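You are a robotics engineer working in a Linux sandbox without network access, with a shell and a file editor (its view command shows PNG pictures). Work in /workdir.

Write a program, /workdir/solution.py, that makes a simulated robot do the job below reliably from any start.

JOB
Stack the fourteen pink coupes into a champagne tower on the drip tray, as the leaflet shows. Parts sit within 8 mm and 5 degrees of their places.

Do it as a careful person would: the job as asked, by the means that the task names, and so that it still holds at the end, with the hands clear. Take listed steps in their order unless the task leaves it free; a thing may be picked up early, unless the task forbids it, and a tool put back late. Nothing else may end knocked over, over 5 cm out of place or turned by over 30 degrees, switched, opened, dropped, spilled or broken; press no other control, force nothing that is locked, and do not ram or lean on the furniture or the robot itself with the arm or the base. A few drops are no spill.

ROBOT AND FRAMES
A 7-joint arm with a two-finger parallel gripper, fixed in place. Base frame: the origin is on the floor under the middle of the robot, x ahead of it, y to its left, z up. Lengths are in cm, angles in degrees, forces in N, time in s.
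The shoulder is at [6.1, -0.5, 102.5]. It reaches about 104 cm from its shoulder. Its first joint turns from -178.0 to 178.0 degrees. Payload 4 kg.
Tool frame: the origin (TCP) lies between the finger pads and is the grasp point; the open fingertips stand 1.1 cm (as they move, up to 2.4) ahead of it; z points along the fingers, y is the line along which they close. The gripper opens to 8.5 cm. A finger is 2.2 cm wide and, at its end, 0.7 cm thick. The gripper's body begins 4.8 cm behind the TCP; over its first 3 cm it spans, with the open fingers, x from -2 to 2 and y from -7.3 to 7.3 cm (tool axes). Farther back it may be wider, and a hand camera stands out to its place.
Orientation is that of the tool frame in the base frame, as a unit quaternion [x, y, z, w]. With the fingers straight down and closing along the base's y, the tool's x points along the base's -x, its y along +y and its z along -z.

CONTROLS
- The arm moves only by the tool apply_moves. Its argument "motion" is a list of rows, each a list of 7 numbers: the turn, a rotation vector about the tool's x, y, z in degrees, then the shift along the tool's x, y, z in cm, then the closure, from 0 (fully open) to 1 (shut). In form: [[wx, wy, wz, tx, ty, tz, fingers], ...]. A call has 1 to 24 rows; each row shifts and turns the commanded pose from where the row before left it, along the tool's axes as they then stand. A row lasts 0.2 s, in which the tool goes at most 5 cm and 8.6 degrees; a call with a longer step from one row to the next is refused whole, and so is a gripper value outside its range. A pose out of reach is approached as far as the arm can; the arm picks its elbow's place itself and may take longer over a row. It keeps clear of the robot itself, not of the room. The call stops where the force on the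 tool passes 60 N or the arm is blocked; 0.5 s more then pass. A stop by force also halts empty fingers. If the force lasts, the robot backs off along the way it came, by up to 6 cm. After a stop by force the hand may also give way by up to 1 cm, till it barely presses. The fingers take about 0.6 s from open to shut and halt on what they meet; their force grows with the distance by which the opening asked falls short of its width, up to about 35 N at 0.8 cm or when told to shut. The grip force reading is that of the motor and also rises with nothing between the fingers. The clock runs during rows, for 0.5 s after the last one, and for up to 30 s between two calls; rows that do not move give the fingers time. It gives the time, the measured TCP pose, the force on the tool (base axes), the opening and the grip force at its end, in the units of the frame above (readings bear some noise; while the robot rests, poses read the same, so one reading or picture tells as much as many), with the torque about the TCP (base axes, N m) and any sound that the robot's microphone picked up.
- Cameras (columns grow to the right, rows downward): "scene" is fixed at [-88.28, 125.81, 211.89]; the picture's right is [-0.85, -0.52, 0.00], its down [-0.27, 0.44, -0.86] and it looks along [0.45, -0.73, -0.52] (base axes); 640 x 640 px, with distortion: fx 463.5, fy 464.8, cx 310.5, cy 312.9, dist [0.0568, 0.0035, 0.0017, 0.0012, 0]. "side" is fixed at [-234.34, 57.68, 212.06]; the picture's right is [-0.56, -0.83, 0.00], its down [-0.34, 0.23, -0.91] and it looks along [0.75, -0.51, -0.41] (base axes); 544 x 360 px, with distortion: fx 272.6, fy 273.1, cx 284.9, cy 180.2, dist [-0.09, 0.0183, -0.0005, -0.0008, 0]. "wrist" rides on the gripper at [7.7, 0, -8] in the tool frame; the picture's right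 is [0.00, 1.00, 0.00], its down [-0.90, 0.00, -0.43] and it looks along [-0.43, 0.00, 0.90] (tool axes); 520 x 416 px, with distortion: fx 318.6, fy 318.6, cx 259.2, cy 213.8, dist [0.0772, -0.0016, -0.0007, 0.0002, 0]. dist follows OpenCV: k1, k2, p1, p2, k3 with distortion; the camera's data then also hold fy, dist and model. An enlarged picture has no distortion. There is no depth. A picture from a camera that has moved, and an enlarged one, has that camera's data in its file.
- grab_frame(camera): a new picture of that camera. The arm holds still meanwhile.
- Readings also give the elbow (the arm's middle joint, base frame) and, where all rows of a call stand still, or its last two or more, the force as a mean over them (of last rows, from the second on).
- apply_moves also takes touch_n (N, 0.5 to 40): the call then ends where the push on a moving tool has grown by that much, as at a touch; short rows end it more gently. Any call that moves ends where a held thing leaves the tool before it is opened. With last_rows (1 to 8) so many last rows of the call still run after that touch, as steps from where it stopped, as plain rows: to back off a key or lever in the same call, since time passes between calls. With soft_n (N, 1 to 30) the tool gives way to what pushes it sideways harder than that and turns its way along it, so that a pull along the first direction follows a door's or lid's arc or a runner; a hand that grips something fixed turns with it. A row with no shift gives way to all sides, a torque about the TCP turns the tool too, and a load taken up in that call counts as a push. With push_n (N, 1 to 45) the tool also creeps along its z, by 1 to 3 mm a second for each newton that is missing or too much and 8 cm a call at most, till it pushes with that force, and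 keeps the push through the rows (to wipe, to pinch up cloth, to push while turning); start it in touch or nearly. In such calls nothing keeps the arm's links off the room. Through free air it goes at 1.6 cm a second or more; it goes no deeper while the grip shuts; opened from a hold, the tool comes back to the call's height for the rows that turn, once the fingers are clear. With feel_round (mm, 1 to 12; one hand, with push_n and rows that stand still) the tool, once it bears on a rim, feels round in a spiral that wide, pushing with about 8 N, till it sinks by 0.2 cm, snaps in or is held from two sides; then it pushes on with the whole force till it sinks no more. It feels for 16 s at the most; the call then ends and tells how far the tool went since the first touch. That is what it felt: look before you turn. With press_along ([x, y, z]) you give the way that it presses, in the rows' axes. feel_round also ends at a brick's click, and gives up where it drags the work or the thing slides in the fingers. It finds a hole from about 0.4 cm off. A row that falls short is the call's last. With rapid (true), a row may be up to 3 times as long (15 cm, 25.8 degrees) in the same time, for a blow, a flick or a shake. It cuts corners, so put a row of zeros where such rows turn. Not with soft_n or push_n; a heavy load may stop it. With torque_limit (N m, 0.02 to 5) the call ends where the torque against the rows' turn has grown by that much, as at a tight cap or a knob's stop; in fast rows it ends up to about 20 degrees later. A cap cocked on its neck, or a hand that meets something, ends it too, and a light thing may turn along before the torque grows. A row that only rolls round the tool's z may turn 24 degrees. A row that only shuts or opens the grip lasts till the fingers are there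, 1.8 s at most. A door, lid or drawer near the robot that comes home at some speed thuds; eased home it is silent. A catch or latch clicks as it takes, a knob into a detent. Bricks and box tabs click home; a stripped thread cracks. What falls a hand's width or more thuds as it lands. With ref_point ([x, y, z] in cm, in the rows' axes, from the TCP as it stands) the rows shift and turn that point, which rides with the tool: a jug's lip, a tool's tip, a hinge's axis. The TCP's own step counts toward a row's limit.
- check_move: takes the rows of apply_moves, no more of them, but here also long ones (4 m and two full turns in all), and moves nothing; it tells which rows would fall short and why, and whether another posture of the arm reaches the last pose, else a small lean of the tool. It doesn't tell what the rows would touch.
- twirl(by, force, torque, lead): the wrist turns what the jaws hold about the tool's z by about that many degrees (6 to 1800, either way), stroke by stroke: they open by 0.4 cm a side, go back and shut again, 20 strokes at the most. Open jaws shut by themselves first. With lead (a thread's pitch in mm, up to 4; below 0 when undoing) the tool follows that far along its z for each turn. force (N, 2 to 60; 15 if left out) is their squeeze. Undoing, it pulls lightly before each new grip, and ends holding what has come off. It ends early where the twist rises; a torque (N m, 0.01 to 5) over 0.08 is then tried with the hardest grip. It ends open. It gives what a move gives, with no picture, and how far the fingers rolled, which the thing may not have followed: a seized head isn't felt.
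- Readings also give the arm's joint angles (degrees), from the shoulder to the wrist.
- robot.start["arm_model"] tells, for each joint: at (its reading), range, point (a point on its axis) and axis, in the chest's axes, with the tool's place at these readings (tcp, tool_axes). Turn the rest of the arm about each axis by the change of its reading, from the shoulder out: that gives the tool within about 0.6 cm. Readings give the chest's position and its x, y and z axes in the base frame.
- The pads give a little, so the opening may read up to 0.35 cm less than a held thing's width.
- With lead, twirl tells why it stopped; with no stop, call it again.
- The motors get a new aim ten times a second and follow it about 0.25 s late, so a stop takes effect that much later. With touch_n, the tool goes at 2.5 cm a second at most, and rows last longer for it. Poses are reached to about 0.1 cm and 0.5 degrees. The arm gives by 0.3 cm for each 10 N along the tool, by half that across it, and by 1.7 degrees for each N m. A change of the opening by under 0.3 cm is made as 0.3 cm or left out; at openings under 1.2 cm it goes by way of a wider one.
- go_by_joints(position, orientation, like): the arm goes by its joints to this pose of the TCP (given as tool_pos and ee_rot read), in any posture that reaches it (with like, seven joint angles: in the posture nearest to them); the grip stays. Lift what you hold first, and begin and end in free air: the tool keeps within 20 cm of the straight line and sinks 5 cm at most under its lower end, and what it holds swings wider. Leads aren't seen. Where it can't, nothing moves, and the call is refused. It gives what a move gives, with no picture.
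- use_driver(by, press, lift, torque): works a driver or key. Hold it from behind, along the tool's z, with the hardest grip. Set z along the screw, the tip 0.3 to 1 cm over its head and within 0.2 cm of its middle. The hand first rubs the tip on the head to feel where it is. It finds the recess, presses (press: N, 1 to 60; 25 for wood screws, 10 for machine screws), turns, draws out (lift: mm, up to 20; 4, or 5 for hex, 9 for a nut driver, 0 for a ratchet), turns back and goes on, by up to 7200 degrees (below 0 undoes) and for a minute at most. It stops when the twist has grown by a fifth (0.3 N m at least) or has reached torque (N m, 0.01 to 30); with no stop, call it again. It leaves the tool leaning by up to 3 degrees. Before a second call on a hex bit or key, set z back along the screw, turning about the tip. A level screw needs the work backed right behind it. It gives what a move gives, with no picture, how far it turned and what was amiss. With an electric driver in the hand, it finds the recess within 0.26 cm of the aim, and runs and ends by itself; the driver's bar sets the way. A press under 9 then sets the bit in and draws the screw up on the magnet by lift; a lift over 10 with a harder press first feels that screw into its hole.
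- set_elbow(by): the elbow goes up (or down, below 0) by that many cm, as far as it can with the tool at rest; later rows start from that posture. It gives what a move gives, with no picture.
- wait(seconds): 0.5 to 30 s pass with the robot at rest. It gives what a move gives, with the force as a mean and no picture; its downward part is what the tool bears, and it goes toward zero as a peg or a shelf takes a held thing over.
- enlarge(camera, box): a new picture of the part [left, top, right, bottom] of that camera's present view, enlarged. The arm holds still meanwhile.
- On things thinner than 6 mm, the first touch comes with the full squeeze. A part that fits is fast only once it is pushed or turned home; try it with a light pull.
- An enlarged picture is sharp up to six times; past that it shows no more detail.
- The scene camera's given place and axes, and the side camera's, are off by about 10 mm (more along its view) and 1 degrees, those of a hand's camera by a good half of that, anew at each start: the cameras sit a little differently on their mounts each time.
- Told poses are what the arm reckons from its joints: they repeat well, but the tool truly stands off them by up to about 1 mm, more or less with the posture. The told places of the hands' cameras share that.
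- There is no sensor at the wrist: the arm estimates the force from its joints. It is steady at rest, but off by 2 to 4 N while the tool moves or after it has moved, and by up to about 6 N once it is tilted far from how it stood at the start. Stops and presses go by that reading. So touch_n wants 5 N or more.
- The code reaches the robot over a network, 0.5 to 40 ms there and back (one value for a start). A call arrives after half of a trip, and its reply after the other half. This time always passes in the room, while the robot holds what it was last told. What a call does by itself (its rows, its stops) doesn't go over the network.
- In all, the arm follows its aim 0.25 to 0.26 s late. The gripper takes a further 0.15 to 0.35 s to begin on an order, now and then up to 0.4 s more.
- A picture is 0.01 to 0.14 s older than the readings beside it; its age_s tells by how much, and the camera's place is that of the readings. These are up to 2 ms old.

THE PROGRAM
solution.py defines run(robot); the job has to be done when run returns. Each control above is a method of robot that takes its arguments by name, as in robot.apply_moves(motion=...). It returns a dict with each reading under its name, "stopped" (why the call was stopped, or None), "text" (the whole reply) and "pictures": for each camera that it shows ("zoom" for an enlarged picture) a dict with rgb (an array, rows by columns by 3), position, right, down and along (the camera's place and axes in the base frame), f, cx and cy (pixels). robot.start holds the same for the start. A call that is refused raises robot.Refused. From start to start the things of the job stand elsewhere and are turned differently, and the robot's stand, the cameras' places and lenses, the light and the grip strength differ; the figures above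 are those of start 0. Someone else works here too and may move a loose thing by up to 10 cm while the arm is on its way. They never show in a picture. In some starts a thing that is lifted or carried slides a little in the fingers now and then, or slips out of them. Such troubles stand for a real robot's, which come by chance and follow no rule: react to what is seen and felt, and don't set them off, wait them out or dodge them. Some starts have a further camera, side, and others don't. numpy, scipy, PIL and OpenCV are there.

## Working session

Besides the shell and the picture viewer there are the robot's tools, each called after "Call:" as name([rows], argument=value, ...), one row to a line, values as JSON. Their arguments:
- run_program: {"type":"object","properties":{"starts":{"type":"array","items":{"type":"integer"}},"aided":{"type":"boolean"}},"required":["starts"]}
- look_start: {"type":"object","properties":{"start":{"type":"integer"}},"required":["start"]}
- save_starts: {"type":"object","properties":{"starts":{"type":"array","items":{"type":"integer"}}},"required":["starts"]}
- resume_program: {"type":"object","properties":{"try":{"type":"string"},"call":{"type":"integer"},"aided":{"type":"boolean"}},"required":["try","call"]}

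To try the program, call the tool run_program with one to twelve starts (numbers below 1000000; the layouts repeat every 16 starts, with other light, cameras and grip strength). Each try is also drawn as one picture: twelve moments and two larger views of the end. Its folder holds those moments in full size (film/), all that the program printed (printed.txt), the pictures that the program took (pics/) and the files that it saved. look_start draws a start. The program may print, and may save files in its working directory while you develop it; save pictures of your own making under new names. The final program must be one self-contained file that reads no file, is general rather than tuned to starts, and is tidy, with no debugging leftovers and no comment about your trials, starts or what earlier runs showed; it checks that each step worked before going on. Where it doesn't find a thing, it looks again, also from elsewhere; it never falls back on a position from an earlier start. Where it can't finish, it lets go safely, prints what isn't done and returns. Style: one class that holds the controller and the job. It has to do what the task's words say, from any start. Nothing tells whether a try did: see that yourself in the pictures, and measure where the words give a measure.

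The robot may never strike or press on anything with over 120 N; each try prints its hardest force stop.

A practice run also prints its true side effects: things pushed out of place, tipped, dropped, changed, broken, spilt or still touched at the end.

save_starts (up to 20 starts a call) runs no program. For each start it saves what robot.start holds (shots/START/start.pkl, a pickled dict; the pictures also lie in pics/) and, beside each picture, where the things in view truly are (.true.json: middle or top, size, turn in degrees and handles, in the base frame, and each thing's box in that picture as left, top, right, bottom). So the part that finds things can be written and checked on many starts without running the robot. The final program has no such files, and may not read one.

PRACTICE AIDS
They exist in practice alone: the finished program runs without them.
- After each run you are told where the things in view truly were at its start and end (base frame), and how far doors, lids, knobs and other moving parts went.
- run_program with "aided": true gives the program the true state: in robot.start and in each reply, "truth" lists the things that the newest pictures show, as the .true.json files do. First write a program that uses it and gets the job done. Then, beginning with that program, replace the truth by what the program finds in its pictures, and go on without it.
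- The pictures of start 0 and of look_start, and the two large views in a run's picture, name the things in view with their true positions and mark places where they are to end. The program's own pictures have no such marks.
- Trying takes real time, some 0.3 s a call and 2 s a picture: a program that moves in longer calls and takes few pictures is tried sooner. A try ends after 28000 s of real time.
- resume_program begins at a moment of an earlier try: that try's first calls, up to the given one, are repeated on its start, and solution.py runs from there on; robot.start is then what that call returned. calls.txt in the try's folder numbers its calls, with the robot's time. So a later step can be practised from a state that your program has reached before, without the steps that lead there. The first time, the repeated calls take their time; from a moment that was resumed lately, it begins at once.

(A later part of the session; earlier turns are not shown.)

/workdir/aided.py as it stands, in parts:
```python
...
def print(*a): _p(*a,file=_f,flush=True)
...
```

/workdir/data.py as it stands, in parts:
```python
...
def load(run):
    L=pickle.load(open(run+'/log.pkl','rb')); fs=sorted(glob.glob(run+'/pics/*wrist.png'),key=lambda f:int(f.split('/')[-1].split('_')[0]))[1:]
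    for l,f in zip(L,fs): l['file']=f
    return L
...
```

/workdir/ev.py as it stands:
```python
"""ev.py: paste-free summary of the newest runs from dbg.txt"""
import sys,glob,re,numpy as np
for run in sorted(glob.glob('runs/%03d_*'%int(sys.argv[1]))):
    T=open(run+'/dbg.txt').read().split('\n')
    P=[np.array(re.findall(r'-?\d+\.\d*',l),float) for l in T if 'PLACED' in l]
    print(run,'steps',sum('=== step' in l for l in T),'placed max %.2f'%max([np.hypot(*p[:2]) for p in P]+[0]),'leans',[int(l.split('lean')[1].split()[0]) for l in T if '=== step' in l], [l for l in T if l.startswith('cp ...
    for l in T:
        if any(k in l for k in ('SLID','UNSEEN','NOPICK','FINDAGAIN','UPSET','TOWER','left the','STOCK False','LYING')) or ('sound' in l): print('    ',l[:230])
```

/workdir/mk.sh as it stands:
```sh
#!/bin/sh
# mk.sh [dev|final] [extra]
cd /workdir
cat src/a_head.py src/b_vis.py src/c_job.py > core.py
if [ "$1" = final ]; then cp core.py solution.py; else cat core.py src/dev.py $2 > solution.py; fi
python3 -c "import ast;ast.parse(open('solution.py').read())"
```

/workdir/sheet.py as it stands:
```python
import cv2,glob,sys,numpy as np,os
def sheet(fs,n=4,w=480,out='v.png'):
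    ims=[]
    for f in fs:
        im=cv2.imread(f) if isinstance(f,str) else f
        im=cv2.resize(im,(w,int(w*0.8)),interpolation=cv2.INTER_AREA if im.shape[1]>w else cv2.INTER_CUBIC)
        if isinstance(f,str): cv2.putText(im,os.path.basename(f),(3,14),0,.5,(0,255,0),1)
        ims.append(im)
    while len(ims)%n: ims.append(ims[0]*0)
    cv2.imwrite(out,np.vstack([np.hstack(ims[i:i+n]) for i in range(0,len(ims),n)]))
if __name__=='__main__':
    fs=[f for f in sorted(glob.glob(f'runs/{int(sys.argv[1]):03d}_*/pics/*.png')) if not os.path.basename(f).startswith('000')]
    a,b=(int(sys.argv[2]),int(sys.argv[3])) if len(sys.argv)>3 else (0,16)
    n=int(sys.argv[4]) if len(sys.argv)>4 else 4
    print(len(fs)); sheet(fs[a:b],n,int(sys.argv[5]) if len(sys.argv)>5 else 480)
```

Call:
run_program(starts=[16,17,18,22,23,24,27,28,29,30,31,26])

```text
start 16: the program ran to its end; ended at 543 s after 316 calls; force stops 0; side effects: none; picture: runs/015_start16/film.png
truly, at the start (base frame, cm): drip tray middle [45.6, 24.4, 74.8], turned -45.0 degrees; champagne coupe middle [21.7, 30.8, 78.9], turned 143.0 degrees; champagne coupe middle [28.2, 42.2, 78.9], turned 129.0 degrees; champagne coupe middle [40.0, 47.7, 78.9], turned 143.0 degrees; champagne coupe middle [12.3, 43.7, 78.9], turned 100.0 degrees; champagne coupe middle [0.0, 56.8, 78.9], turned -8.0 degrees; champagne coupe middle [42.2, 62.9, 78.9], turned 106.0 degrees; champagne coupe middle [28.7, 58.5, 78.9], turned 21.0 degrees; champagne coupe middle [80.3, -5.9, 78.9], turned -116.0 degrees; champagne coupe middle [63.2, 10.2, 78.9], turned 134.0 degrees; champagne coupe middle [70.0, 33.7, 78.9], turned -61.0 degrees; champagne coupe middle [52.3, 0.1, 78.9], turned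 -27.0 degrees; champagne coupe middle [68.4, 1.1, 78.9], turned 48.0 degrees; champagne coupe middle [75.9, 19.4, 78.9], turned 130.0 degrees; champagne coupe middle [70.6, -14.9, 78.9], turned -163.0 degrees
truly, at the end (base frame, cm): drip tray middle [45.6, 24.4, 74.8], turned -45.0 degrees; champagne coupe middle [45.7, 24.4, 99.0], turned 111.0 degrees; champagne coupe middle [51.5, 24.3, 89.2], turned 49.0 degrees; champagne coupe middle [39.7, 18.5, 79.4], turned 82.0 degrees; champagne coupe middle [45.8, 18.5, 89.2], turned 15.0 degrees; champagne coupe middle [45.7, 30.3, 89.2], turned -68.0 degrees; champagne coupe middle [51.4, 30.4, 79.4], turned 19.0 degrees; champagne coupe middle [51.7, 18.5, 79.4], turned -46.0 degrees; champagne coupe middle [45.6, 36.2, 79.4], turned -69.0 degrees; champagne coupe middle [45.7, 12.6, 79.4], turned 122.0 degrees; champagne coupe middle [39.7, 30.2, 79.4], turned -47.0 degrees; champagne coupe middle [39.7, 24.4, 89.2], turned 13.0 degrees; champagne coupe middle [33.7, 24.5, 79.4], turned 94.0 degrees; champagne coupe middle [57.6, 24.3, 79.4], turned 94.0 degrees; champagne coupe middle [45.6, 24.4, 79.4], turned -148.0 degrees
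The tower of fourteen coupes stands.

start 17: the program ran to its end; ended at 546 s after 317 calls; force stops 0; side effects: none; picture: runs/015_start17/film.png
truly, at the start (base frame, cm): drip tray middle [38.5, 38.5, 74.8], turned -45.0 degrees; champagne coupe middle [11.6, 48.2, 78.9], turned -22.0 degrees; champagne coupe middle [25.7, 55.2, 78.9], turned 141.0 degrees; champagne coupe middle [49.9, 62.5, 78.9], turned 136.0 degrees; champagne coupe middle [10.3, 62.9, 78.9], turned -40.0 degrees; champagne coupe middle [14.4, 78.4, 78.9], turned -101.0 degrees; champagne coupe middle [33.1, 63.0, 78.9], turned 130.0 degrees; champagne coupe middle [-1.4, 67.6, 78.9], turned -83.0 degrees; champagne coupe middle [54.0, 22.8, 78.9], turned -175.0 degrees; champagne coupe middle [55.3, 51.5, 78.9], turned 56.0 degrees; champagne coupe middle [70.8, 31.0, 78.9], turned 90.0 degrees; champagne coupe middle [70.9, 2.8, 78.9], turned -83.0 degrees; champagne coupe middle [66.8, 15.9, 78.9], turned 147.0 degrees; champagne coupe middle [44.8, 14.0, 78.9], turned -42.0 degrees; champagne coupe middle [54.3, 6.2, 78.9], turned -35.0 degrees
truly, at the end (base frame, cm): drip tray middle [38.5, 38.5, 74.8], turned -45.0 degrees; champagne coupe middle [38.5, 32.6, 89.2], turned -15.0 degrees; champagne coupe middle [38.6, 44.5, 89.2], turned 125.0 degrees; champagne coupe middle [44.5, 44.4, 79.4], turned -175.0 degrees; champagne coupe middle [32.6, 32.6, 79.4], turned -36.0 degrees; champagne coupe middle [38.6, 50.4, 79.4], turned -128.0 degrees; champagne coupe middle [38.5, 38.5, 79.4], turned 154.0 degrees; champagne coupe middle [44.5, 32.6, 79.4], turned -89.0 degrees; champagne coupe middle [44.5, 38.6, 89.2], turned 140.0 degrees; champagne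 coupe middle [32.6, 44.5, 79.4], turned 69.0 degrees; champagne coupe middle [50.5, 38.5, 79.4], turned 41.0 degrees; champagne coupe middle [26.8, 38.5, 79.4], turned -23.0 degrees; champagne coupe middle [38.6, 26.7, 79.4], turned 132.0 degrees; champagne coupe middle [38.6, 38.7, 99.0], turned -13.0 degrees; champagne coupe middle [32.7, 38.6, 89.2], turned 13.0 degrees
The tower of fourteen coupes stands.

start 18: the program ran to its end; ended at 583 s after 340 calls; force stops 0; side effects: none; picture: runs/015_start18/film.png
truly, at the start (base frame, cm): drip tray middle [43.6, -15.4, 74.8], turned -90.0 degrees; champagne coupe middle [33.6, 4.9, 78.9], turned 94.0 degrees; champagne coupe middle [44.7, 7.5, 78.9], turned 87.0 degrees; champagne coupe middle [66.5, -0.2, 78.9], turned 92.0 degrees; champagne coupe middle [32.7, 16.8, 78.9], turned 58.0 degrees; champagne coupe middle [46.2, 18.5, 78.9], turned -109.0 degrees; champagne coupe middle [61.8, 26.7, 78.9], turned -65.0 degrees; champagne coupe middle [41.2, 33.4, 78.9], turned -9.0 degrees; champagne coupe middle [31.2, -36.7, 78.9], turned 89.0 degrees; champagne coupe middle [46.2, -37.2, 78.9], turned 97.0 degrees; champagne coupe middle [57.9, -41.4, 78.9], turned 108.0 degrees; champagne coupe middle [37.7, -47.9, 78.9], turned 171.0 degrees; champagne coupe middle [51.2, -60.4, 78.9], turned 151.0 degrees; champagne coupe middle [37.5, -59.3, 78.9], turned -6.0 degrees
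truly, at the end (base frame, cm): drip tray middle [43.6, -15.4, 74.8], turned -90.0 degrees; champagne coupe middle [43.7, -15.4, 99.0], turned 37.0 degrees; champagne coupe middle [39.5, -11.3, 89.2], turned 56.0 degrees; champagne coupe middle [43.7, -15.5, 79.4], turned 50.0 degrees; champagne coupe middle [39.6, -19.8, 89.2], turned -22.0 degrees; champagne coupe middle [47.9, -19.7, 89.2], turned 156.0 degrees; champagne coupe middle [43.7, -7.0, 79.4], turned -109.0 degrees; champagne coupe middle [35.3, -24.0, 79.4], turned -94.0 degrees; champagne coupe middle [48.0, -11.3, 89.2], turned 129.0 degrees; champagne coupe middle [35.2, -7.2, 79.4], turned 121.0 degrees; champagne coupe middle [52.1, -23.8, 79.4], turned 84.0 degrees; champagne coupe middle [35.3, -15.5, 79.4], turned -162.0 degrees; champagne coupe middle [43.7, -23.9, 79.4], turned 176.0 degrees; champagne coupe middle [52.0, -7.0, 79.4], turned -165.0 degrees; champagne coupe middle [52.1, -15.5, 79.4], turned -12.0 degrees
The tower of fourteen coupes stands.

start 22: the program ran to its end; ended at 563 s after 324 calls; force stops 0; side effects: none; picture: runs/015_start22/film.png
truly, at the start (base frame, cm): drip tray middle [36.9, 35.8, 74.8], turned -48.0 degrees; champagne coupe middle [13.6, 42.0, 78.9], turned -48.0 degrees; champagne coupe middle [29.6, 62.9, 78.9], turned -79.0 degrees; champagne coupe middle [11.3, 57.0, 78.9], turned 135.0 degrees; champagne coupe middle [29.2, 82.0, 78.9], turned 14.0 degrees; champagne coupe middle [3.2, 67.4, 78.9], turned 128.0 degrees; champagne coupe middle [42.9, 11.0, 78.9], turned 137.0 degrees; champagne coupe middle [52.2, 17.5, 78.9], turned 135.0 degrees; champagne coupe middle [62.2, 28.8, 78.9], turned 129.0 degrees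; champagne coupe middle [57.8, 4.4, 78.9], turned 142.0 degrees; champagne coupe middle [67.7, 11.8, 78.9], turned -169.0 degrees; champagne coupe middle [77.2, 21.1, 78.9], turned 55.0 degrees; champagne coupe middle [61.8, -10.0, 78.9], turned -147.0 degrees
truly, at the end (base frame, cm): drip tray middle [36.9, 35.8, 74.8], turned -48.0 degrees; champagne coupe middle [36.6, 30.0, 89.2], turned -43.0 degrees; champagne coupe middle [36.4, 23.9, 79.4], turned 58.0 degrees; champagne coupe middle [31.4, 42.0, 79.4], turned -82.0 degrees; champagne coupe middle [37.3, 41.8, 89.2], turned 95.0 degrees; champagne coupe middle [25.1, 36.6, 79.4], turned -172.0 degrees; champagne coupe middle [37.5, 47.6, 79.4], turned -4.0 degrees; champagne coupe middle [48.8, 35.2, 79.4], turned 135.0 degrees; champagne coupe middle [37.0, 35.9, 99.0], turned 169.0 degrees; champagne coupe middle [31.1, 36.3, 89.2], turned 169.0 degrees; champagne coupe middle [37.0, 35.9, 79.4], turned -173.0 degrees; champagne coupe middle [42.8, 35.7, 89.2], turned -119.0 degrees; champagne coupe middle [42.8, 29.6, 79.4], turned 180.0 degrees; champagne coupe middle [43.2, 41.3, 79.4], turned 142.0 degrees; champagne coupe middle [30.8, 30.3, 79.4], turned -51.0 degrees
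The tower of fourteen coupes stands.

start 23: the program ran to its end; ended at 580 s after 338 calls; force stops 0; side effects: none; picture: runs/015_start23/film.png
truly, at the start (base frame, cm): drip tray middle [47.2, -10.4, 74.8], turned -86.0 degrees; champagne coupe middle [31.0, 11.3, 78.9], turned 87.0 degrees; champagne coupe middle [47.5, 12.1, 78.9], turned -99.0 degrees; champagne coupe middle [64.8, 13.7, 78.9], turned 79.0 degrees; champagne coupe middle [33.9, 27.4, 78.9], turned 71.0 degrees; champagne coupe middle [45.5, 23.5, 78.9], turned 93.0 degrees; champagne coupe middle [63.3, 27.8, 78.9], turned -128.0 degrees; champagne coupe middle [49.2, 36.3, 78.9], turned 170.0 degrees; champagne coupe middle [33.0, -31.7, 78.9], turned 89.0 degrees; champagne coupe middle [44.7, -33.4, 78.9], turned 96.0 degrees; champagne coupe middle [57.6, -33.3, 78.9], turned 51.0 degrees; champagne coupe middle [33.1, -46.7, 78.9], turned 98.0 degrees; champagne coupe middle [45.6, -48.8, 78.9], turned -89.0 degrees; champagne coupe middle [60.3, -48.8, 78.9], turned -81.0 degrees; champagne coupe middle [43.0, -64.0, 78.9], turned 3.0 degrees
truly, at the end (base frame, cm): drip tray middle [47.2, -10.4, 74.8], turned -86.0 degrees; champagne coupe middle [47.2, -10.4, 99.0], turned 48.0 degrees; champagne coupe middle [51.8, -14.4, 89.2], turned -167.0 degrees; champagne coupe middle [47.8, -18.8, 79.4], turned 27.0 degrees; champagne coupe middle [43.4, -14.9, 89.2], turned -16.0 degrees; champagne coupe middle [51.1, -5.9, 89.2], turned 44.0 degrees; champagne coupe middle [56.2, -18.1, 79.4], turned 151.0 degrees; champagne coupe middle [38.3, -2.6, 79.4], turned 125.0 degrees; champagne coupe middle [42.7, -6.5, 89.2], turned 128.0 degrees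; champagne coupe middle [39.5, -19.4, 79.4], turned 95.0 degrees; champagne coupe middle [47.1, -10.4, 79.4], turned 36.0 degrees; champagne coupe middle [38.8, -11.1, 79.4], turned 115.0 degrees; champagne coupe middle [46.7, -1.9, 79.4], turned -43.0 degrees; champagne coupe middle [55.4, -9.5, 79.4], turned -107.0 degrees; champagne coupe middle [54.8, -1.3, 79.4], turned 62.0 degrees
The tower of fourteen coupes stands.

start 24: the program ran to its end; ended at 545 s after 315 calls; force stops 0; side effects: none; picture: runs/015_start24/film.png
truly, at the start (base frame, cm): drip tray middle [44.9, 11.2, 74.8], turned -92.0 degrees; champagne coupe middle [33.0, 32.7, 78.9], turned 92.0 degrees; champagne coupe middle [44.7, 36.5, 78.9], turned -169.0 degrees; champagne coupe middle [78.4, 24.1, 78.9], turned -6.0 degrees; champagne coupe middle [33.6, 46.5, 78.9], turned 92.0 degrees; champagne coupe middle [44.3, 58.4, 78.9], turned -93.0 degrees; champagne coupe middle [58.1, 43.3, 78.9], turned 117.0 degrees; champagne coupe middle [30.9, 61.9, 78.9], turned 24.0 degrees; champagne coupe middle [33.0, -12.6, 78.9], turned 77.0 degrees; champagne coupe middle [50.4, -11.7, 78.9], turned 7.0 degrees; champagne coupe middle [64.7, -13.6, 78.9], turned -36.0 degrees; champagne coupe middle [32.9, -23.5, 78.9], turned 91.0 degrees; champagne coupe middle [44.5, -25.8, 78.9], turned 10.0 degrees; champagne coupe middle [52.1, -36.4, 78.9], turned 2.0 degrees; champagne coupe middle [34.3, -39.5, 78.9], turned -159.0 degrees; leaflet middle [83.4, -21.6, 87.3], turned -91.0 degrees
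truly, at the end (base frame, cm): drip tray middle [44.9, 11.2, 74.8], turned -92.0 degrees; champagne coupe middle [40.9, 15.6, 89.2], turned 56.0 degrees; champagne coupe middle [36.5, 11.4, 79.4], turned -172.0 degrees; champagne coupe middle [53.4, 19.3, 79.4], turned -2.0 degrees; champagne coupe middle [36.8, 19.8, 79.4], turned 50.0 degrees; champagne coupe middle [53.2, 11.0, 79.4], turned -92.0 degrees; champagne coupe middle [53.1, 2.5, 79.4], turned 134.0 degrees; champagne coupe middle [45.3, 19.8, 79.4], turned -27.0 degrees; champagne coupe middle [44.9, 11.3, 99.0], turned 119.0 degrees; champagne coupe middle [48.9, 6.9, 89.2], turned 81.0 degrees; champagne coupe middle [44.9, 11.3, 79.4], turned 19.0 degrees; champagne coupe middle [40.6, 7.1, 89.2], turned 174.0 degrees; champagne coupe middle [49.2, 15.2, 89.2], turned 64.0 degrees; champagne coupe middle [44.6, 2.7, 79.4], turned 85.0 degrees; champagne coupe middle [36.3, 3.0, 79.4], turned -64.0 degrees
The tower of fourteen coupes stands.

start 27: the program ran to its end; ended at 556 s after 324 calls; force stops 0; side effects: none; picture: runs/015_start27/film.png
truly, at the start (base frame, cm): drip tray middle [45.7, 22.7, 74.8], turned -43.0 degrees; champagne coupe middle [22.0, 31.2, 78.9], turned 153.0 degrees; champagne coupe middle [30.8, 39.7, 78.9], turned 120.0 degrees; champagne coupe middle [53.3, 44.8, 78.9], turned 44.0 degrees; champagne coupe middle [13.3, 48.3, 78.9], turned -49.0 degrees; champagne coupe middle [42.1, 54.3, 78.9], turned 47.0 degrees; champagne coupe middle [0.7, 56.6, 78.9], turned -74.0 degrees; champagne coupe middle [27.1, 60.3, 78.9], turned -54.0 degrees; champagne coupe middle [52.5, -0.7, 78.9], turned 32.0 degrees; champagne coupe middle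 [60.8, 7.7, 78.9], turned 130.0 degrees; champagne coupe middle [72.9, 14.1, 78.9], turned 145.0 degrees; champagne coupe middle [62.1, -8.2, 78.9], turned 134.0 degrees; champagne coupe middle [71.2, -1.3, 78.9], turned 123.0 degrees; champagne coupe middle [85.8, 11.1, 78.9], turned 42.0 degrees; champagne coupe middle [85.7, -5.7, 78.9], turned 58.0 degrees
truly, at the end (base frame, cm): drip tray middle [45.7, 22.7, 74.8], turned -43.0 degrees; champagne coupe middle [45.7, 22.8, 99.0], turned 120.0 degrees; champagne coupe middle [51.7, 22.9, 89.2], turned 44.0 degrees; champagne coupe middle [51.8, 17.1, 79.4], turned 1.0 degrees; champagne coupe middle [45.9, 16.9, 89.2], turned -126.0 degrees; champagne coupe middle [45.7, 22.8, 79.4], turned -10.0 degrees; champagne coupe middle [39.9, 16.6, 79.4], turned -168.0 degrees; champagne coupe middle [33.9, 22.4, 79.4], turned -85.0 degrees; champagne coupe middle [39.7, 22.7, 89.2], turned 67.0 degrees; champagne coupe middle [45.5, 28.8, 89.2], turned 159.0 degrees; champagne coupe middle [57.5, 23.1, 79.4], turned 113.0 degrees; champagne coupe middle [46.1, 10.9, 79.4], turned 142.0 degrees; champagne coupe middle [39.6, 28.4, 79.4], turned 165.0 degrees; champagne coupe middle [45.3, 34.5, 79.4], turned 76.0 degrees; champagne coupe middle [51.4, 28.9, 79.4], turned 40.0 degrees
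The tower of fourteen coupes stands.

start 28: the program ran to its end; ended at 565 s after 329 calls; force stops 0; side effects: none; picture: runs/015_start28/film.png
truly, at the start (base frame, cm): drip tray middle [48.0, -0.4, 74.8], turned 90.0 degrees; champagne coupe middle [37.6, 22.8, 78.9], turned 77.0 degrees; champagne coupe middle [49.7, 20.2, 78.9], turned 95.0 degrees; champagne coupe middle [62.0, 27.0, 78.9], turned 143.0 degrees; champagne coupe middle [39.6, 35.2, 78.9], turned 88.0 degrees; champagne coupe middle [49.8, 32.2, 78.9], turned 86.0 degrees; champagne coupe middle [36.4, 51.7, 78.9], turned -83.0 degrees; champagne coupe middle [65.9, 47.3, 78.9], turned 81.0 degrees; champagne coupe middle [37.8, -21.3, 78.9], turned 90.0 degrees; champagne coupe middle [55.7, -21.7, 78.9], turned 94.0 degrees; champagne coupe middle [68.9, -22.0, 78.9], turned -108.0 degrees; champagne coupe middle [41.1, -36.4, 78.9], turned 91.0 degrees; champagne coupe middle [53.6, -36.3, 78.9], turned 25.0 degrees; champagne coupe middle [68.8, -38.4, 78.9], turned -159.0 degrees; champagne coupe middle [53.3, -51.5, 78.9], turned 77.0 degrees
truly, at the end (base frame, cm): drip tray middle [48.0, -0.4, 74.8], turned 90.0 degrees; champagne coupe middle [43.9, -4.6, 89.2], turned -5.0 degrees; champagne coupe middle [43.9, 3.9, 89.2], turned 76.0 degrees; champagne coupe middle [48.1, -0.3, 79.4], turned 72.0 degrees; champagne coupe middle [52.2, -4.7, 89.2], turned -24.0 degrees; champagne coupe middle [39.6, -8.9, 79.4], turned 4.0 degrees; champagne coupe middle [39.7, 8.1, 79.4], turned -132.0 degrees; champagne coupe middle [56.2, 8.0, 79.4], turned 52.0 degrees; champagne coupe middle [48.1, -0.4, 99.0], turned 123.0 degrees; champagne coupe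 middle [39.7, -0.3, 79.4], turned 162.0 degrees; champagne coupe middle [48.1, 7.9, 79.4], turned -78.0 degrees; champagne coupe middle [52.4, 3.8, 89.2], turned 141.0 degrees; champagne coupe middle [48.1, -8.8, 79.4], turned 16.0 degrees; champagne coupe middle [56.5, -0.3, 79.4], turned -64.0 degrees; champagne coupe middle [56.4, -8.9, 79.4], turned 60.0 degrees
The tower of fourteen coupes stands.

start 29: the program ran to its end; ended at 559 s after 325 calls; force stops 0; side effects: none; picture: runs/015_start29/film.png
truly, at the start (base frame, cm): drip tray middle [48.1, 27.7, 74.8], turned -48.0 degrees; champagne coupe middle [21.4, 31.9, 78.9], turned 130.0 degrees; champagne coupe middle [30.2, 40.6, 78.9], turned 140.0 degrees; champagne coupe middle [41.1, 53.1, 78.9], turned 131.0 degrees; champagne coupe middle [12.7, 41.1, 78.9], turned -18.0 degrees; champagne coupe middle [21.1, 49.9, 78.9], turned 151.0 degrees; champagne coupe middle [23.4, 69.1, 78.9], turned -81.0 degrees; champagne coupe middle [8.4, 60.5, 78.9], turned -165.0 degrees; champagne coupe middle [52.9, 1.0, 78.9], turned -42.0 degrees; champagne coupe middle [64.4, 7.0, 78.9], turned -132.0 degrees; champagne coupe middle [73.5, 20.9, 78.9], turned 115.0 degrees; champagne coupe middle [58.6, -9.0, 78.9], turned 127.0 degrees; champagne coupe middle [69.5, -18.5, 78.9], turned 34.0 degrees; champagne coupe middle [81.1, 7.5, 78.9], turned -150.0 degrees; champagne coupe middle [79.1, -8.4, 78.9], turned -44.0 degrees
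truly, at the end (base frame, cm): drip tray middle [48.1, 27.7, 74.8], turned -48.0 degrees; champagne coupe middle [48.2, 27.8, 99.0], turned 98.0 degrees; champagne coupe middle [54.2, 27.3, 89.2], turned 60.0 degrees; champagne coupe middle [53.9, 21.4, 79.4], turned 69.0 degrees; champagne coupe middle [47.8, 21.9, 89.2], turned -102.0 degrees; champagne coupe middle [48.5, 33.6, 89.2], turned 115.0 degrees; champagne coupe middle [54.4, 33.4, 79.4], turned 177.0 degrees; champagne coupe middle [36.1, 28.5, 79.4], turned 150.0 degrees; champagne coupe middle [42.2, 28.1, 89.2], turned -5.0 degrees; champagne coupe middle [42.0, 22.1, 79.4], turned -142.0 degrees; champagne coupe middle [60.0, 27.1, 79.4], turned 75.0 degrees; champagne coupe middle [47.5, 15.8, 79.4], turned 133.0 degrees; champagne coupe middle [48.1, 27.7, 79.4], turned 48.0 degrees; champagne coupe middle [42.5, 34.1, 79.4], turned -110.0 degrees; champagne coupe middle [48.8, 39.5, 79.4], turned 11.0 degrees
The tower of fourteen coupes stands.

start 30: the program ran to its end; ended at 574 s after 333 calls; force stops 0; side effects: none; picture: runs/015_start30/film.png
truly, at the start (base frame, cm): drip tray middle [46.0, 26.3, 74.8], turned -45.0 degrees; champagne coupe middle [25.8, 34.8, 78.9], turned 135.0 degrees; champagne coupe middle [33.6, 43.5, 78.9], turned 135.0 degrees; champagne coupe middle [38.2, 55.8, 78.9], turned -172.0 degrees; champagne coupe middle [16.1, 44.0, 78.9], turned -46.0 degrees; champagne coupe middle [25.3, 50.3, 78.9], turned 147.0 degrees; champagne coupe middle [23.9, 70.0, 78.9], turned -79.0 degrees; champagne coupe middle [16.2, 58.4, 78.9], turned 49.0 degrees; champagne coupe middle [56.2, 5.6, 78.9], turned 120.0 degrees; champagne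 coupe middle [69.7, 17.0, 78.9], turned 154.0 degrees; champagne coupe middle [72.5, 32.8, 78.9], turned -76.0 degrees; champagne coupe middle [77.0, -16.7, 78.9], turned -22.0 degrees; champagne coupe middle [67.3, -6.3, 78.9], turned 95.0 degrees; champagne coupe middle [88.1, 13.6, 78.9], turned -90.0 degrees; champagne coupe middle [76.1, 5.4, 78.9], turned -4.0 degrees
truly, at the end (base frame, cm): drip tray middle [46.0, 26.3, 74.8], turned -45.0 degrees; champagne coupe middle [46.0, 26.5, 99.0], turned 93.0 degrees; champagne coupe middle [52.0, 26.3, 89.2], turned 56.0 degrees; champagne coupe middle [34.2, 26.4, 79.4], turned 171.0 degrees; champagne coupe middle [46.1, 20.5, 89.2], turned -107.0 degrees; champagne coupe middle [46.0, 32.4, 89.2], turned 97.0 degrees; champagne coupe middle [40.1, 32.3, 79.4], turned -112.0 degrees; champagne coupe middle [46.1, 14.5, 79.4], turned -31.0 degrees; champagne coupe middle [40.0, 26.3, 89.2], turned 151.0 degrees; champagne coupe middle [52.0, 20.5, 79.4], turned 138.0 degrees; champagne coupe middle [52.1, 32.3, 79.4], turned -128.0 degrees; champagne coupe middle [58.0, 26.4, 79.4], turned -33.0 degrees; champagne coupe middle [40.2, 20.5, 79.4], turned 103.0 degrees; champagne coupe middle [46.0, 38.3, 79.4], turned -56.0 degrees; champagne coupe middle [46.0, 26.5, 79.4], turned 80.0 degrees
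The tower of fourteen coupes stands.

start 31: the program ran to its end; ended at 569 s after 331 calls; force stops 0; side effects: none; picture: runs/015_start31/film.png
truly, at the start (base frame, cm): drip tray middle [52.0, -5.6, 74.8], turned -93.0 degrees; champagne coupe middle [36.3, 18.4, 78.9], turned 87.0 degrees; champagne coupe middle [48.7, 17.2, 78.9], turned -15.0 degrees; champagne coupe middle [62.6, 21.7, 78.9], turned 25.0 degrees; champagne coupe middle [37.6, 32.1, 78.9], turned 109.0 degrees; champagne coupe middle [49.5, 28.3, 78.9], turned 89.0 degrees; champagne coupe middle [57.2, 43.9, 78.9], turned 50.0 degrees; champagne coupe middle [43.8, 43.9, 78.9], turned 177.0 degrees; champagne coupe middle [36.6, -28.5, 78.9], turned 94.0 degrees; champagne coupe middle [52.0, -27.9, 78.9], turned 11.0 degrees; champagne coupe middle [65.9, -29.1, 78.9], turned 69.0 degrees; champagne coupe middle [37.2, -39.9, 78.9], turned 85.0 degrees; champagne coupe middle [66.4, -42.9, 78.9], turned 62.0 degrees; champagne coupe middle [53.1, -38.8, 78.9], turned 10.0 degrees; champagne coupe middle [37.8, -55.2, 78.9], turned 179.0 degrees
truly, at the end (base frame, cm): drip tray middle [52.0, -5.6, 74.8], turned -93.0 degrees; champagne coupe middle [52.1, -5.5, 99.0], turned 49.0 degrees; champagne coupe middle [56.1, -9.9, 89.2], turned -104.0 degrees; champagne coupe middle [51.6, -14.0, 79.4], turned -43.0 degrees; champagne coupe middle [48.1, -1.1, 89.2], turned 62.0 degrees; champagne coupe middle [43.3, -13.4, 79.4], turned 6.0 degrees; champagne coupe middle [60.4, -6.1, 79.4], turned -61.0 degrees; champagne coupe middle [44.1, 3.4, 79.4], turned 133.0 degrees; champagne coupe middle [47.7, -9.5, 89.2], turned 89.0 degrees; champagne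 coupe middle [43.6, -5.2, 79.4], turned -5.0 degrees; champagne coupe middle [59.9, -14.6, 79.4], turned 30.0 degrees; champagne coupe middle [56.5, -1.6, 89.2], turned 134.0 degrees; champagne coupe middle [60.6, 2.2, 79.4], turned 100.0 degrees; champagne coupe middle [52.1, -5.5, 79.4], turned 2.0 degrees; champagne coupe middle [52.4, 2.9, 79.4], turned -118.0 degrees
The tower of fourteen coupes stands.

start 26: the program ran to its end; ended at 620 s after 357 calls; force stops 0; side effects: none; picture: runs/015_start26/film.png
truly, at the start (base frame, cm): drip tray middle [44.3, 24.1, 74.8], turned -46.0 degrees; champagne coupe middle [26.7, 52.6, 78.9], turned 158.0 degrees; champagne coupe middle [29.9, 39.7, 78.9], turned 127.0 degrees; champagne coupe middle [48.9, 49.5, 78.9], turned 154.0 degrees; champagne coupe middle [12.9, 42.0, 78.9], turned 121.0 degrees; champagne coupe middle [21.9, 67.9, 78.9], turned -19.0 degrees; champagne coupe middle [48.0, 66.5, 78.9], turned -86.0 degrees; champagne coupe middle [7.2, 55.2, 78.9], turned -137.0 degrees; champagne coupe middle [51.9, -0.9, 78.9], turned 137.0 degrees; champagne coupe middle [68.7, 13.1, 78.9], turned 45.0 degrees; champagne coupe middle [72.4, 25.5, 78.9], turned 123.0 degrees; champagne coupe middle [64.6, -11.7, 78.9], turned -53.0 degrees; champagne coupe middle [74.8, -4.3, 78.9], turned -123.0 degrees; champagne coupe middle [83.1, 10.7, 78.9], turned -119.0 degrees; champagne coupe middle [79.9, -17.4, 78.9], turned -42.0 degrees
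truly, at the end (base frame, cm): drip tray middle [44.3, 24.1, 74.8], turned -46.0 degrees; champagne coupe middle [44.3, 30.1, 89.2], turned 129.0 degrees; champagne coupe middle [38.5, 24.3, 89.2], turned 106.0 degrees; champagne coupe middle [32.4, 24.4, 79.4], turned 147.0 degrees; champagne coupe middle [44.4, 24.1, 99.0], turned 73.0 degrees; champagne coupe middle [44.3, 24.2, 79.4], turned -9.0 degrees; champagne coupe middle [44.4, 36.0, 79.4], turned -100.0 degrees; champagne coupe middle [50.4, 24.0, 89.2], turned 118.0 degrees; champagne coupe middle [44.3, 18.1, 89.2], turned 136.0 degrees; champagne coupe middle [38.3, 18.3, 79.4], turned 33.0 degrees; champagne coupe middle [38.5, 30.1, 79.4], turned 145.0 degrees; champagne coupe middle [44.2, 12.3, 79.4], turned -49.0 degrees; champagne coupe middle [50.1, 18.2, 79.4], turned -33.0 degrees; champagne coupe middle [50.3, 30.1, 79.4], turned -153.0 degrees; champagne coupe middle [56.3, 24.1, 79.4], turned -52.0 degrees
Taking stock again: a coupe slipped out of the fingers.
The tower of fourteen coupes stands.
```

```bash
cd /workdir; python3 ev.py 15 | cut -c1-200
```

```text
runs/015_start16 steps 14 placed max 0.17 leans [18, 18, 10, 10, 0, 0, 0, 0, 0, 0, 0, 0, 0, 0] ['cpu 23.055857634']
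        HELD SLID [-0.12 -0.05  1.79] tilt [-0.08 -1.31] rim [45.55 30.43 96.38] share 0.65/1.00 foot 0.65
        HELD SLID [-0.11  0.03 -0.56] tilt [-0.09  0.44] rim [ 45.48  18.44 108.67] share 0.50/0.59 foot 0.80
     TOWER [(13, 0.11), (11, 0.07), (9, 0.15), (10, 0.1), (12, 0.16), (0, 0.05), (6, 0.13), (2, 0.18), (8, 0.12), (3, 0.11), (5, 0.18), (1, 0.13), (4, 0.04), (7, 0.07)]
runs/015_start17 steps 14 placed max 0.14 leans [26, 18, 10, 10, 10, 10, 0, 0, 0, 0, 0, 0, 0, 0] ['cpu 21.914750003']
     TOWER [(13, 0.15), (12, 0.07), (11, 0.13), (10, 0.09), (9, 0.13), (0, 0.04), (6, 0.14), (8, 0.1), (2, 0.07), (7, 0.03), (5, 0.08), (1, 0.05), (3, 0.04), (4, 0.01)]
runs/015_start18 steps 15 placed max 0.18 leans [18, 0, 0, 0, 0, 0, 0, 0, 0, 0, 0, 0, 0, 0, 0] ['cpu 21.301393849']
        HELD SLID [-0.07  0.06  0.42] tilt [-0.17 -0.11] rim [ 37.24 -59.34  97.71] share 0.58/0.59 foot 0.84
        HELD SLID [0.   0.12 1.57] tilt [1.01 0.25] rim [ 45.96 -37.3   96.58] share 0.56/0.77 foot 0.90
        HELD SLID [-0.04 -0.01  0.45] tilt [0.71 0.26] rim [ 33.37   4.75 107.47] share 0.56/0.59 foot 0.87
     TOWER [(13, 0.05), (10, 0.15), (9, 0.19), (11, 0.07), (12, 0.2), (0, 0.08), (6, 0.12), (2, 0.03), (3, 0.12), (8, 0.12), (5, 0.1), (7, 0.06), (1, 0.05), (4, 0.08)]
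runs/015_start22 steps 15 placed max 0.21 leans [34, 18, 10, 0, 18, 0, 0, 0, 0, 0, 0, 0, 0, 0, 0] ['cpu 21.466085975']
     FINDAGAIN [29.56 62.96 83.83]
     NOPICK [37.32 66.14 83.83]
     TOWER [(13, 0.11), (11, 0.16), (10, 0.17), (12, 0.13), (9, 0.06), (6, 0.13), (0, 0.07), (8, 0.07), (2, 0.07), (5, 0.22), (1, 0.1), (3, 0.07), (4, 0.13), (7, 0.11)]
runs/015_start23 steps 15 placed max 0.25 leans [18, 18, 0, 0, 0, 0, 0, 0, 0, 0, 0, 0, 0, 0, 0] ['cpu 22.483664106']
        HELD SLID [ 0.03 -0.15  1.7 ] tilt [ 0.58 -0.06] rim [ 57.75 -33.09  96.45] share 0.77/1.00 foot 0.89
        HELD SLID [ 0.22 -0.13 -0.3 ] tilt [-1.7  -3.16] rim [ 47.44 -10.37  84.52] share 0.64/0.73 foot 0.89
     TOWER [(13, 0.11), (11, 0.05), (9, 0.07), (10, 0.17), (12, 0.08), (6, 0.06), (0, 0.17), (2, 0.07), (8, 0.07), (5, 0.1), (1, 0.26), (3, 0.12), (4, 0.04), (7, 0.09)]
runs/015_start24 steps 14 placed max 0.22 leans [18, 10, 10, 0, 0, 0, 0, 0, 0, 0, 0, 0, 0, 0] ['cpu 20.988005167']
     TOWER [(13, 0.12), (11, 0.1), (12, 0.04), (10, 0.04), (9, 0.05), (6, 0.05), (8, 0.04), (0, 0.08), (2, 0.07), (5, 0.08), (1, 0.05), (3, 0.22), (4, 0.1), (7, 0.02)]
runs/015_start26 steps 15 placed max 0.19 leans [26, 26, 18, 10, 10, 10, 0, 0, 0, 0, 0, 0, 0, 0, 0] ['cpu 23.481278708']
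        HELD SLID [-0.12  0.    0.53] tilt [ 0.13 -1.54] rim [ 79.77 -17.45  97.52] share 0.50/0.65 foot 0.92
           #202 apply t 358.7 [64.59, -11.8, 93.77] q [-9 44  5 61 -4 75  2] F [0.5, -0.6, -1.4] w 6.51 0.1 stopped in row 12: the held thing left the tool; the command 
     UPSET a coupe slipped out of the fingers
     TOWER [(0, 0.1), (1, 0.18), (6, 0.2), (5, 0.1), (2, 0.22), (3, 0.06), (7, 0.16), (4, 0.15)]
        HELD SLID [ 0.02 -0.01  0.4 ] tilt [ 0.73 -2.62] rim [ 51.8   -0.97 107.43] share 0.51/0.66 foot 0.87
     TOWER [(13, 0.15), (9, 0.04), (10, 0.18), (11, 0.23), (12, 0.13), (6, 0.16), (0, 0.05), (8, 0.08), (7, 0.13), (2, 0.24), (5, 0.1), (1, 0.18), (3, 0.06), (4, 0.15)]
runs/015_start27 steps 15 placed max 0.15 leans [26, 26, 10, 0, 0, 0, 0, 0, 0, 0, 0, 0, 0, 0, 0] ['cpu 21.114724987']
     FINDAGAIN [13.2  48.3  83.86]
     NOPICK [ 8.47 44.66 83.86]
     TOWER [(13, 0.06), (11, 0.1), (9, 0.06), (10, 0.15), (12, 0.12), (0, 0.1), (6, 0.07), (8, 0.07), (3, 0.16), (7, 0.09), (2, 0.03), (5, 0.11), (1, 0.07), (4, 0.11)]
runs/015_start28 steps 15 placed max 0.20 leans [18, 18, 10, 0, 0, 0, 0, 0, 0, 0, 0, 0, 0, 0, 0] ['cpu 21.519008822']
     FINDAGAIN [36.46 51.59 83.82]
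     NOPICK [35.   46.28 83.82]
     TOWER [(13, 0.11), (11, 0.11), (9, 0.19), (12, 0.12), (10, 0.18), (6, 0.11), (0, 0.18), (8, 0.11), (2, 0.21), (1, 0.09), (3, 0.13), (4, 0.14), (5, 0.16), (7, 0.11)]
runs/015_start29 steps 15 placed max 0.24 leans [18, 18, 10, 10, 10, 0, 0, 0, 0, 0, 0, 0, 0, 0, 0] ['cpu 21.311812105']
     FINDAGAIN [81.15  7.55 83.81]
     NOPICK [74.85  2.9  83.81]
     TOWER [(13, 0.12), (11, 0.05), (12, 0.06), (9, 0.07), (10, 0.15), (6, 0.13), (0, 0.12), (3, 0.06), (8, 0.15), (2, 0.07), (5, 0.18), (1, 0.04), (4, 0.06), (7, 0.24)]
runs/015_start30 steps 15 placed max 0.15 leans [34, 18, 18, 10, 10, 0, 0, 0, 0, 0, 0, 0, 0, 0, 0] ['cpu 22.637279318']
     FINDAGAIN [16.14 44.07 83.94]
     NOPICK [23.68 45.2  83.94]
     TOWER [(13, 0.16), (11, 0.05), (9, 0.07), (12, 0.07), (10, 0.12), (0, 0.07), (6, 0.07), (8, 0.09), (2, 0.06), (5, 0.06), (1, 0.1), (3, 0.04), (4, 0.07), (7, 0.11)]
runs/015_start31 steps 14 placed max 0.26 leans [18, 10, 0, 0, 0, 0, 0, 0, 0, 0, 0, 0, 0, 0] ['cpu 20.754064477']
     TOWER [(13, 0.16), (11, 0.15), (9, 0.07), (10, 0.18), (12, 0.18), (6, 0.11), (0, 0.26), (3, 0.14), (8, 0.17), (7, 0.1), (2, 0.12), (5, 0.06), (1, 0.1), (4, 0.12)]
```

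```bash
cd /workdir && mkdir -p keep && ./mk.sh final && cp solution.py keep/v1.py && cp -r src keep/src_v1 && grep -B6 -A16 'SLID' runs/015_start16/dbg.txt | cut -c1-200; grep -B6 -A10 'SLID \[ 0.22' runs/015_start23/dbg.txt | cut -c1-200; python3 - <<'E'
import glob,json,numpy as np
for k in range(16):
    T={}
    for f in glob.glob(f'/workdir/shots/{k}/**/*.true.json',recursive=True):
        d=json.load(open(f)); d=d if isinstance(d,list) else d.get('things',d)
        for t in d: T[(t['name'],tuple(t.get('centre',t.get('middle',[]))))]=t
    print(k,[ (t['name'],t.get('centre'),t.get('size'),t.get('yaw')) for t in T.values() if 'coupe' not in t['name'] and 'tray' not in t['name']])
E
```

```text
      #217 apply t 376.8 [-0.07, 56.94, 81.58] q [ 84  51 -24  76  22  58 -15] F [0.6, -0.4, -0.7] w 8.53 0.0  
      #218 apply t 377.9 [-0.07, 56.94, 81.6] q [ 84  51 -24  76  22  58 -15] F [0.6, -0.4, -0.3] w 7.69 23.9  
      #219 apply t 381.4 [-0.08, 56.9, 95.89] q [ 83  42 -26  64  18  77 -12] F [0.5, -0.9, -2.2] w 7.63 23.8  
   HELD [ 0.02 -0.04  0.16] tilt [-0.02  0.62] rim [-0.16 56.9  97.93] share 0.51/0.72 foot 0.90
      #221 apply t 387.1 [45.75, 30.46, 95.94] q [ 30  30 -11  83   6  67  -5] F [-0.3, -0.4, -2.0] w 7.69 23.6  
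      #222 apply t 388.0 [45.71, 30.44, 95.98] q [ 30  30 -11  83   6  67  -5] F [-0.4, -0.4, -2.0] w 7.69 23.5  
   HELD SLID [-0.12 -0.05  1.79] tilt [-0.08 -1.31] rim [45.55 30.43 96.38] share 0.65/1.00 foot 0.65
      #224 apply t 389.4 [45.78, 30.42, 95.99] q [ 31  31 -11  82   7  68  -6] F [0.0, -0.2, -2.2] w 7.69 23.8  
      #225 apply t 391.2 [45.8, 30.43, 94.58] q [ 31  32 -11  83   7  66  -6] F [0.2, 0.0, -1.5] w 7.69 23.7  
      #226 apply t 393.4 [45.76, 30.41, 93.7] q [ 32  32 -11  84   8  65  -6] F [0.4, -0.5, 0.6] w 7.69 23.9 stopped in row 9: the force on the tool changed by as much a 
   HELD [-0.07 -0.05  1.78] tilt [-0.13  0.13] rim [45.64 30.44 94.11] share 0.64/1.00 foot 0.72
      #228 apply t 394.9 [45.76, 30.41, 93.7] q [ 32  32 -11  84   8  65  -6] F [0.4, -0.6, 0.1] w 8.53 0.0  
      #229 apply t 396.8 [45.79, 30.44, 98.21] q [ 31  30 -11  79   7  72  -6] F [0.0, -0.5, -0.6] w 8.53 0.1  
      #230 apply t 398.5 [45.75, 30.44, 106.23] q [ 32  27 -11  68   6  85  -5] F [-0.6, -0.9, -0.9] w 8.53 0.1  
   PLACED 9 [ 0.07 -0.06  0.  ]
=== step [28.24 42.35 83.8 ] -> [51.54 24.5  94.1 ] slot 10 lean 0 turns [0, -45]
      #232 apply t 401.2 [28.21, 42.29, 94.44] q [ 50  30 -19  88  11  64  -9] F [-0.4, -0.9, 0.6] w 8.53 0.1  
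      #234 apply t 402.4 [28.21, 42.33, 86.39] q [ 51  36 -18  95  13  52 -11] F [0.2, -0.6, 0.0] w 8.53 0.0  
      #236 apply t 403.4 [28.22, 42.39, 85.71] q [ 51  36 -18  95  14  51 -11] F [0.3, -0.3, 0.2] w 8.53 0.2  
      #237 apply t 406.3 [28.26, 42.37, 81.48] q [ 52  40 -16  98  15  44 -13] F [-0.1, -1.8, -0.4] w 8.53 0.1  
      #238 apply t 407.4 [28.27, 42.37, 81.49] q [ 52  40 -16  98  15  44 -13] F [0.4, -1.6, -0.5] w 7.87 22.6  
      #239 apply t 412.7 [28.28, 42.29, 105.61] q [ 49  25 -20  74   8  82  -7] F [-0.1, -1.2, -1.7] w 7.84 23.6  
   HELD [-0.05 -0.05  0.18] tilt [0.43 0.15] rim [ 28.19  42.27 107.73] share 0.65/0.70 foot 0.86
--
      #276 apply t 471.9 [12.27, 43.83, 85.7] q [ 64  34 -26 102  20  48 -18] F [-0.4, -0.9, -1.4] w 8.53 0.0  
      #277 apply t 474.8 [12.28, 43.83, 81.49] q [ 65  38 -24 105  22  41 -20] F [-0.2, -1.0, -0.3] w 8.53 0.1  
      #278 apply t 476.0 [12.29, 43.82, 81.44] q [ 65  38 -24 105  22  41 -20] F [-0.2, -0.8, -0.4] w 7.84 22.8  
      #279 apply t 481.3 [12.24, 43.75, 105.62] q [ 60  21 -32  82  11  80 -10] F [-0.6, -0.4, -1.3] w 7.84 21.1  
   HELD [-0.07  0.02  0.16] tilt [0.39 0.09] rim [ 12.18  43.67 107.82] share 0.59/0.69 foot 0.91
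      #281 apply t 485.9 [45.61, 18.39, 105.75] q [ 22  18  -4  83   2  79 -26] F [-0.9, -0.5, -1.4] w 7.63 20.5  
   HELD SLID [-0.11  0.03 -0.56] tilt [-0.09  0.44] rim [ 45.48  18.44 108.67] share 0.50/0.59 foot 0.80
      #283 apply t 487.0 [45.74, 18.45, 105.68] q [ 22  18  -4  83   1  79 -26] F [-0.7, -0.6, -1.7] w 7.63 20.3  
      #284 apply t 492.4 [45.76, 18.51, 94.62] q [ 22  23  -4  97   2  60 -26] F [0.7, -1.2, -1.1] w 7.63 20.1  
      #285 apply t 494.3 [45.77, 18.49, 92.21] q [ 22  25  -4  99   2  55 -27] F [0.2, -1.0, -2.1] w 7.63 20.2  
      #286 apply t 496.9 [45.82, 18.49, 91.06] q [ 22  26  -4 100   2  54 -27] F [-0.6, -1.5, -0.4] w 7.63 20.1 stopped in row 10: the force on the tool changed by as much  
   HELD [-0.11 -0.02 -0.58] tilt [ 0.11 -0.42] rim [45.69 18.57 94.  ] share 0.53/0.58 foot 0.76
      #288 apply t 498.1 [45.82, 18.49, 91.05] q [ 22  26  -4 100   2  54 -27] F [-0.3, -1.7, -0.9] w 8.53 0.1  
      #289 apply t 500.0 [45.79, 18.48, 95.52] q [ 22  22  -4  96   2  61 -26] F [-0.5, -0.9, -1.5] w 8.53 0.0  
      #290 apply t 501.7 [45.76, 18.49, 103.52] q [ 22  18  -4  86   1  75 -26] F [0.0, -0.2, -1.0] w 8.53 0.1  
   PLACED 12 [0.15 0.01 0.  ]
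=== step [21.65 30.95 83.8 ] -> [ 45.6  24.5 103.9] slot 13 lean 0 turns [0, 0]
      #292 apply t 505.3 [21.6, 30.85, 94.53] q [ 42  14 -25 112   7  55  -8] F [0.4, -1.0, -0.3] w 8.53 0.0  
      #294 apply t 507.1 [21.64, 30.88, 86.53] q [ 46  23 -22 120  13  40 -14] F [-0.1, -0.9, -1.2] w 8.53 0.0  
      #296 apply t 508.0 [21.66, 30.9, 85.7] q [ 46  24 -22 120  14  39 -14] F [-0.3, -0.3, -0.9] w 8.53 0.0  
      #297 apply t 510.9 [21.66, 30.97, 81.49] q [ 49  29 -19 123  18  31 -18] F [0.2, -0.4, -1.4] w 8.53 0.1  
      #298 apply t 512.2 [21.66, 30.97, 81.45] q [ 49  29 -19 123  18  31 -18] F [0.1, -0.7, -1.2] w 7.87 22.2  
      #299 apply t 517.5 [21.66, 30.89, 105.55] q [ 40   7 -26  98   3  76  -4] F [0.0, -0.3, -2.6] w 7.9 21.4  
      #138 apply t 250.3 [47.06, -10.39, 95.77] q [ -8  21   8  98  -4  62 -21] F [0.1, -0.4, -2.4] w 7.65 21.2  
   HELD [-0.   -0.15  0.11] tilt [-0.07 -0.18] rim [ 47.15 -10.26  97.98] share 0.57/0.78 foot 0.88
      #140 apply t 251.4 [47.16, -10.38, 95.71] q [ -8  21   8  98  -4  62 -21] F [0.4, -0.3, -2.2] w 7.65 21.0  
      #141 apply t 256.8 [47.12, -10.39, 84.47] q [-10  31   7 107  -6  43 -19] F [-1.2, 0.6, -1.5] w 7.65 21.0  
      #142 apply t 258.3 [47.15, -10.41, 83.0] q [ -9  32   7 108  -6  40 -19] F [-1.3, 0.1, -2.4] w 7.65 20.8  
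      #143 apply t 260.8 [47.18, -10.35, 81.91] q [ -9  33   7 109  -6  38 -19] F [-1.2, 0.8, 1.1] w 7.72 18.9  
   HELD SLID [ 0.22 -0.13 -0.3 ] tilt [-1.7  -3.16] rim [ 47.44 -10.37  84.52] share 0.64/0.73 foot 0.89
      #145 apply t 262.9 [47.16, -10.4, 83.36] q [ -9  32   7 108  -6  41 -19] F [-0.5, 1.0, -4.1] w 7.62 20.7  
   HELD [ 0.18 -0.15 -0.21] tilt [-2.09 -3.55] rim [ 47.41 -10.37  85.88] share 0.64/0.74 foot 0.87
      #147 apply t 264.1 [46.93, -10.48, 83.38] q [ -4  32  10 108  -2  42 -24] F [-0.1, -0.6, -3.2] w 7.62 20.4  
      #148 apply t 265.3 [46.93, -10.53, 82.69] q [ -4  33  10 107  -2  42 -24] F [0.0, -2.2, -2.2] w 7.62 20.5  
      #149 apply t 267.5 [46.91, -10.48, 81.81] q [ -4  34  10 108  -2  40 -24] F [1.0, -0.5, -1.2] w 7.65 20.2 stopped in row 9: the force on the tool changed by as much a 
   HELD [ 0.2  -0.14 -0.23] tilt [0.41 0.22] rim [ 47.26 -10.32  84.33] share 0.62/0.73 foot 0.74
      #151 apply t 268.7 [46.9, -10.48, 81.81] q [ -4  34  10 108  -2  40 -24] F [0.9, -0.6, -1.4] w 8.53 0.0  
      #152 apply t 270.6 [46.87, -10.5, 86.34] q [ -4  29  11 106  -2  47 -24] F [-1.0, -1.0, -2.7] w 8.53 0.1  
      #153 apply t 272.4 [46.86, -10.59, 94.35] q [ -3  22  12  99   0  60 -25] F [-2.1, 1.3, -3.4] w 8.53 0.1  
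   PLACED 4 [-0.01 -0.04  0.  ]
0 []
1 []
2 []
3 []
4 []
5 []
6 []
7 []
8 [('leaflet', [83.4, -21.6, 87.3], [42.0, 19.3, 26.5], -91.0)]
9 []
10 []
11 []
12 []
13 []
14 []
15 []
```

```bash
cd /workdir && python3 - <<'E'
import pickle,glob,cv2,numpy as np
s=pickle.load(open('shots/0/start.pkl','rb')); print(s['arm_model']['range'])
from sheet import sheet
fs=[sorted(glob.glob(r+'/pics/*wrist.png'))[3] for r in sorted(glob.glob('runs/015_*'))]
sheet(fs,4,420)
E
```

```text
[[-175.0, 175.0], [-126.0, 126.0], [-175.0, 175.0], [2.0, 145.0], [-175.0, 175.0], [-117.0, 117.0], [-175.0, 175.0]]
```

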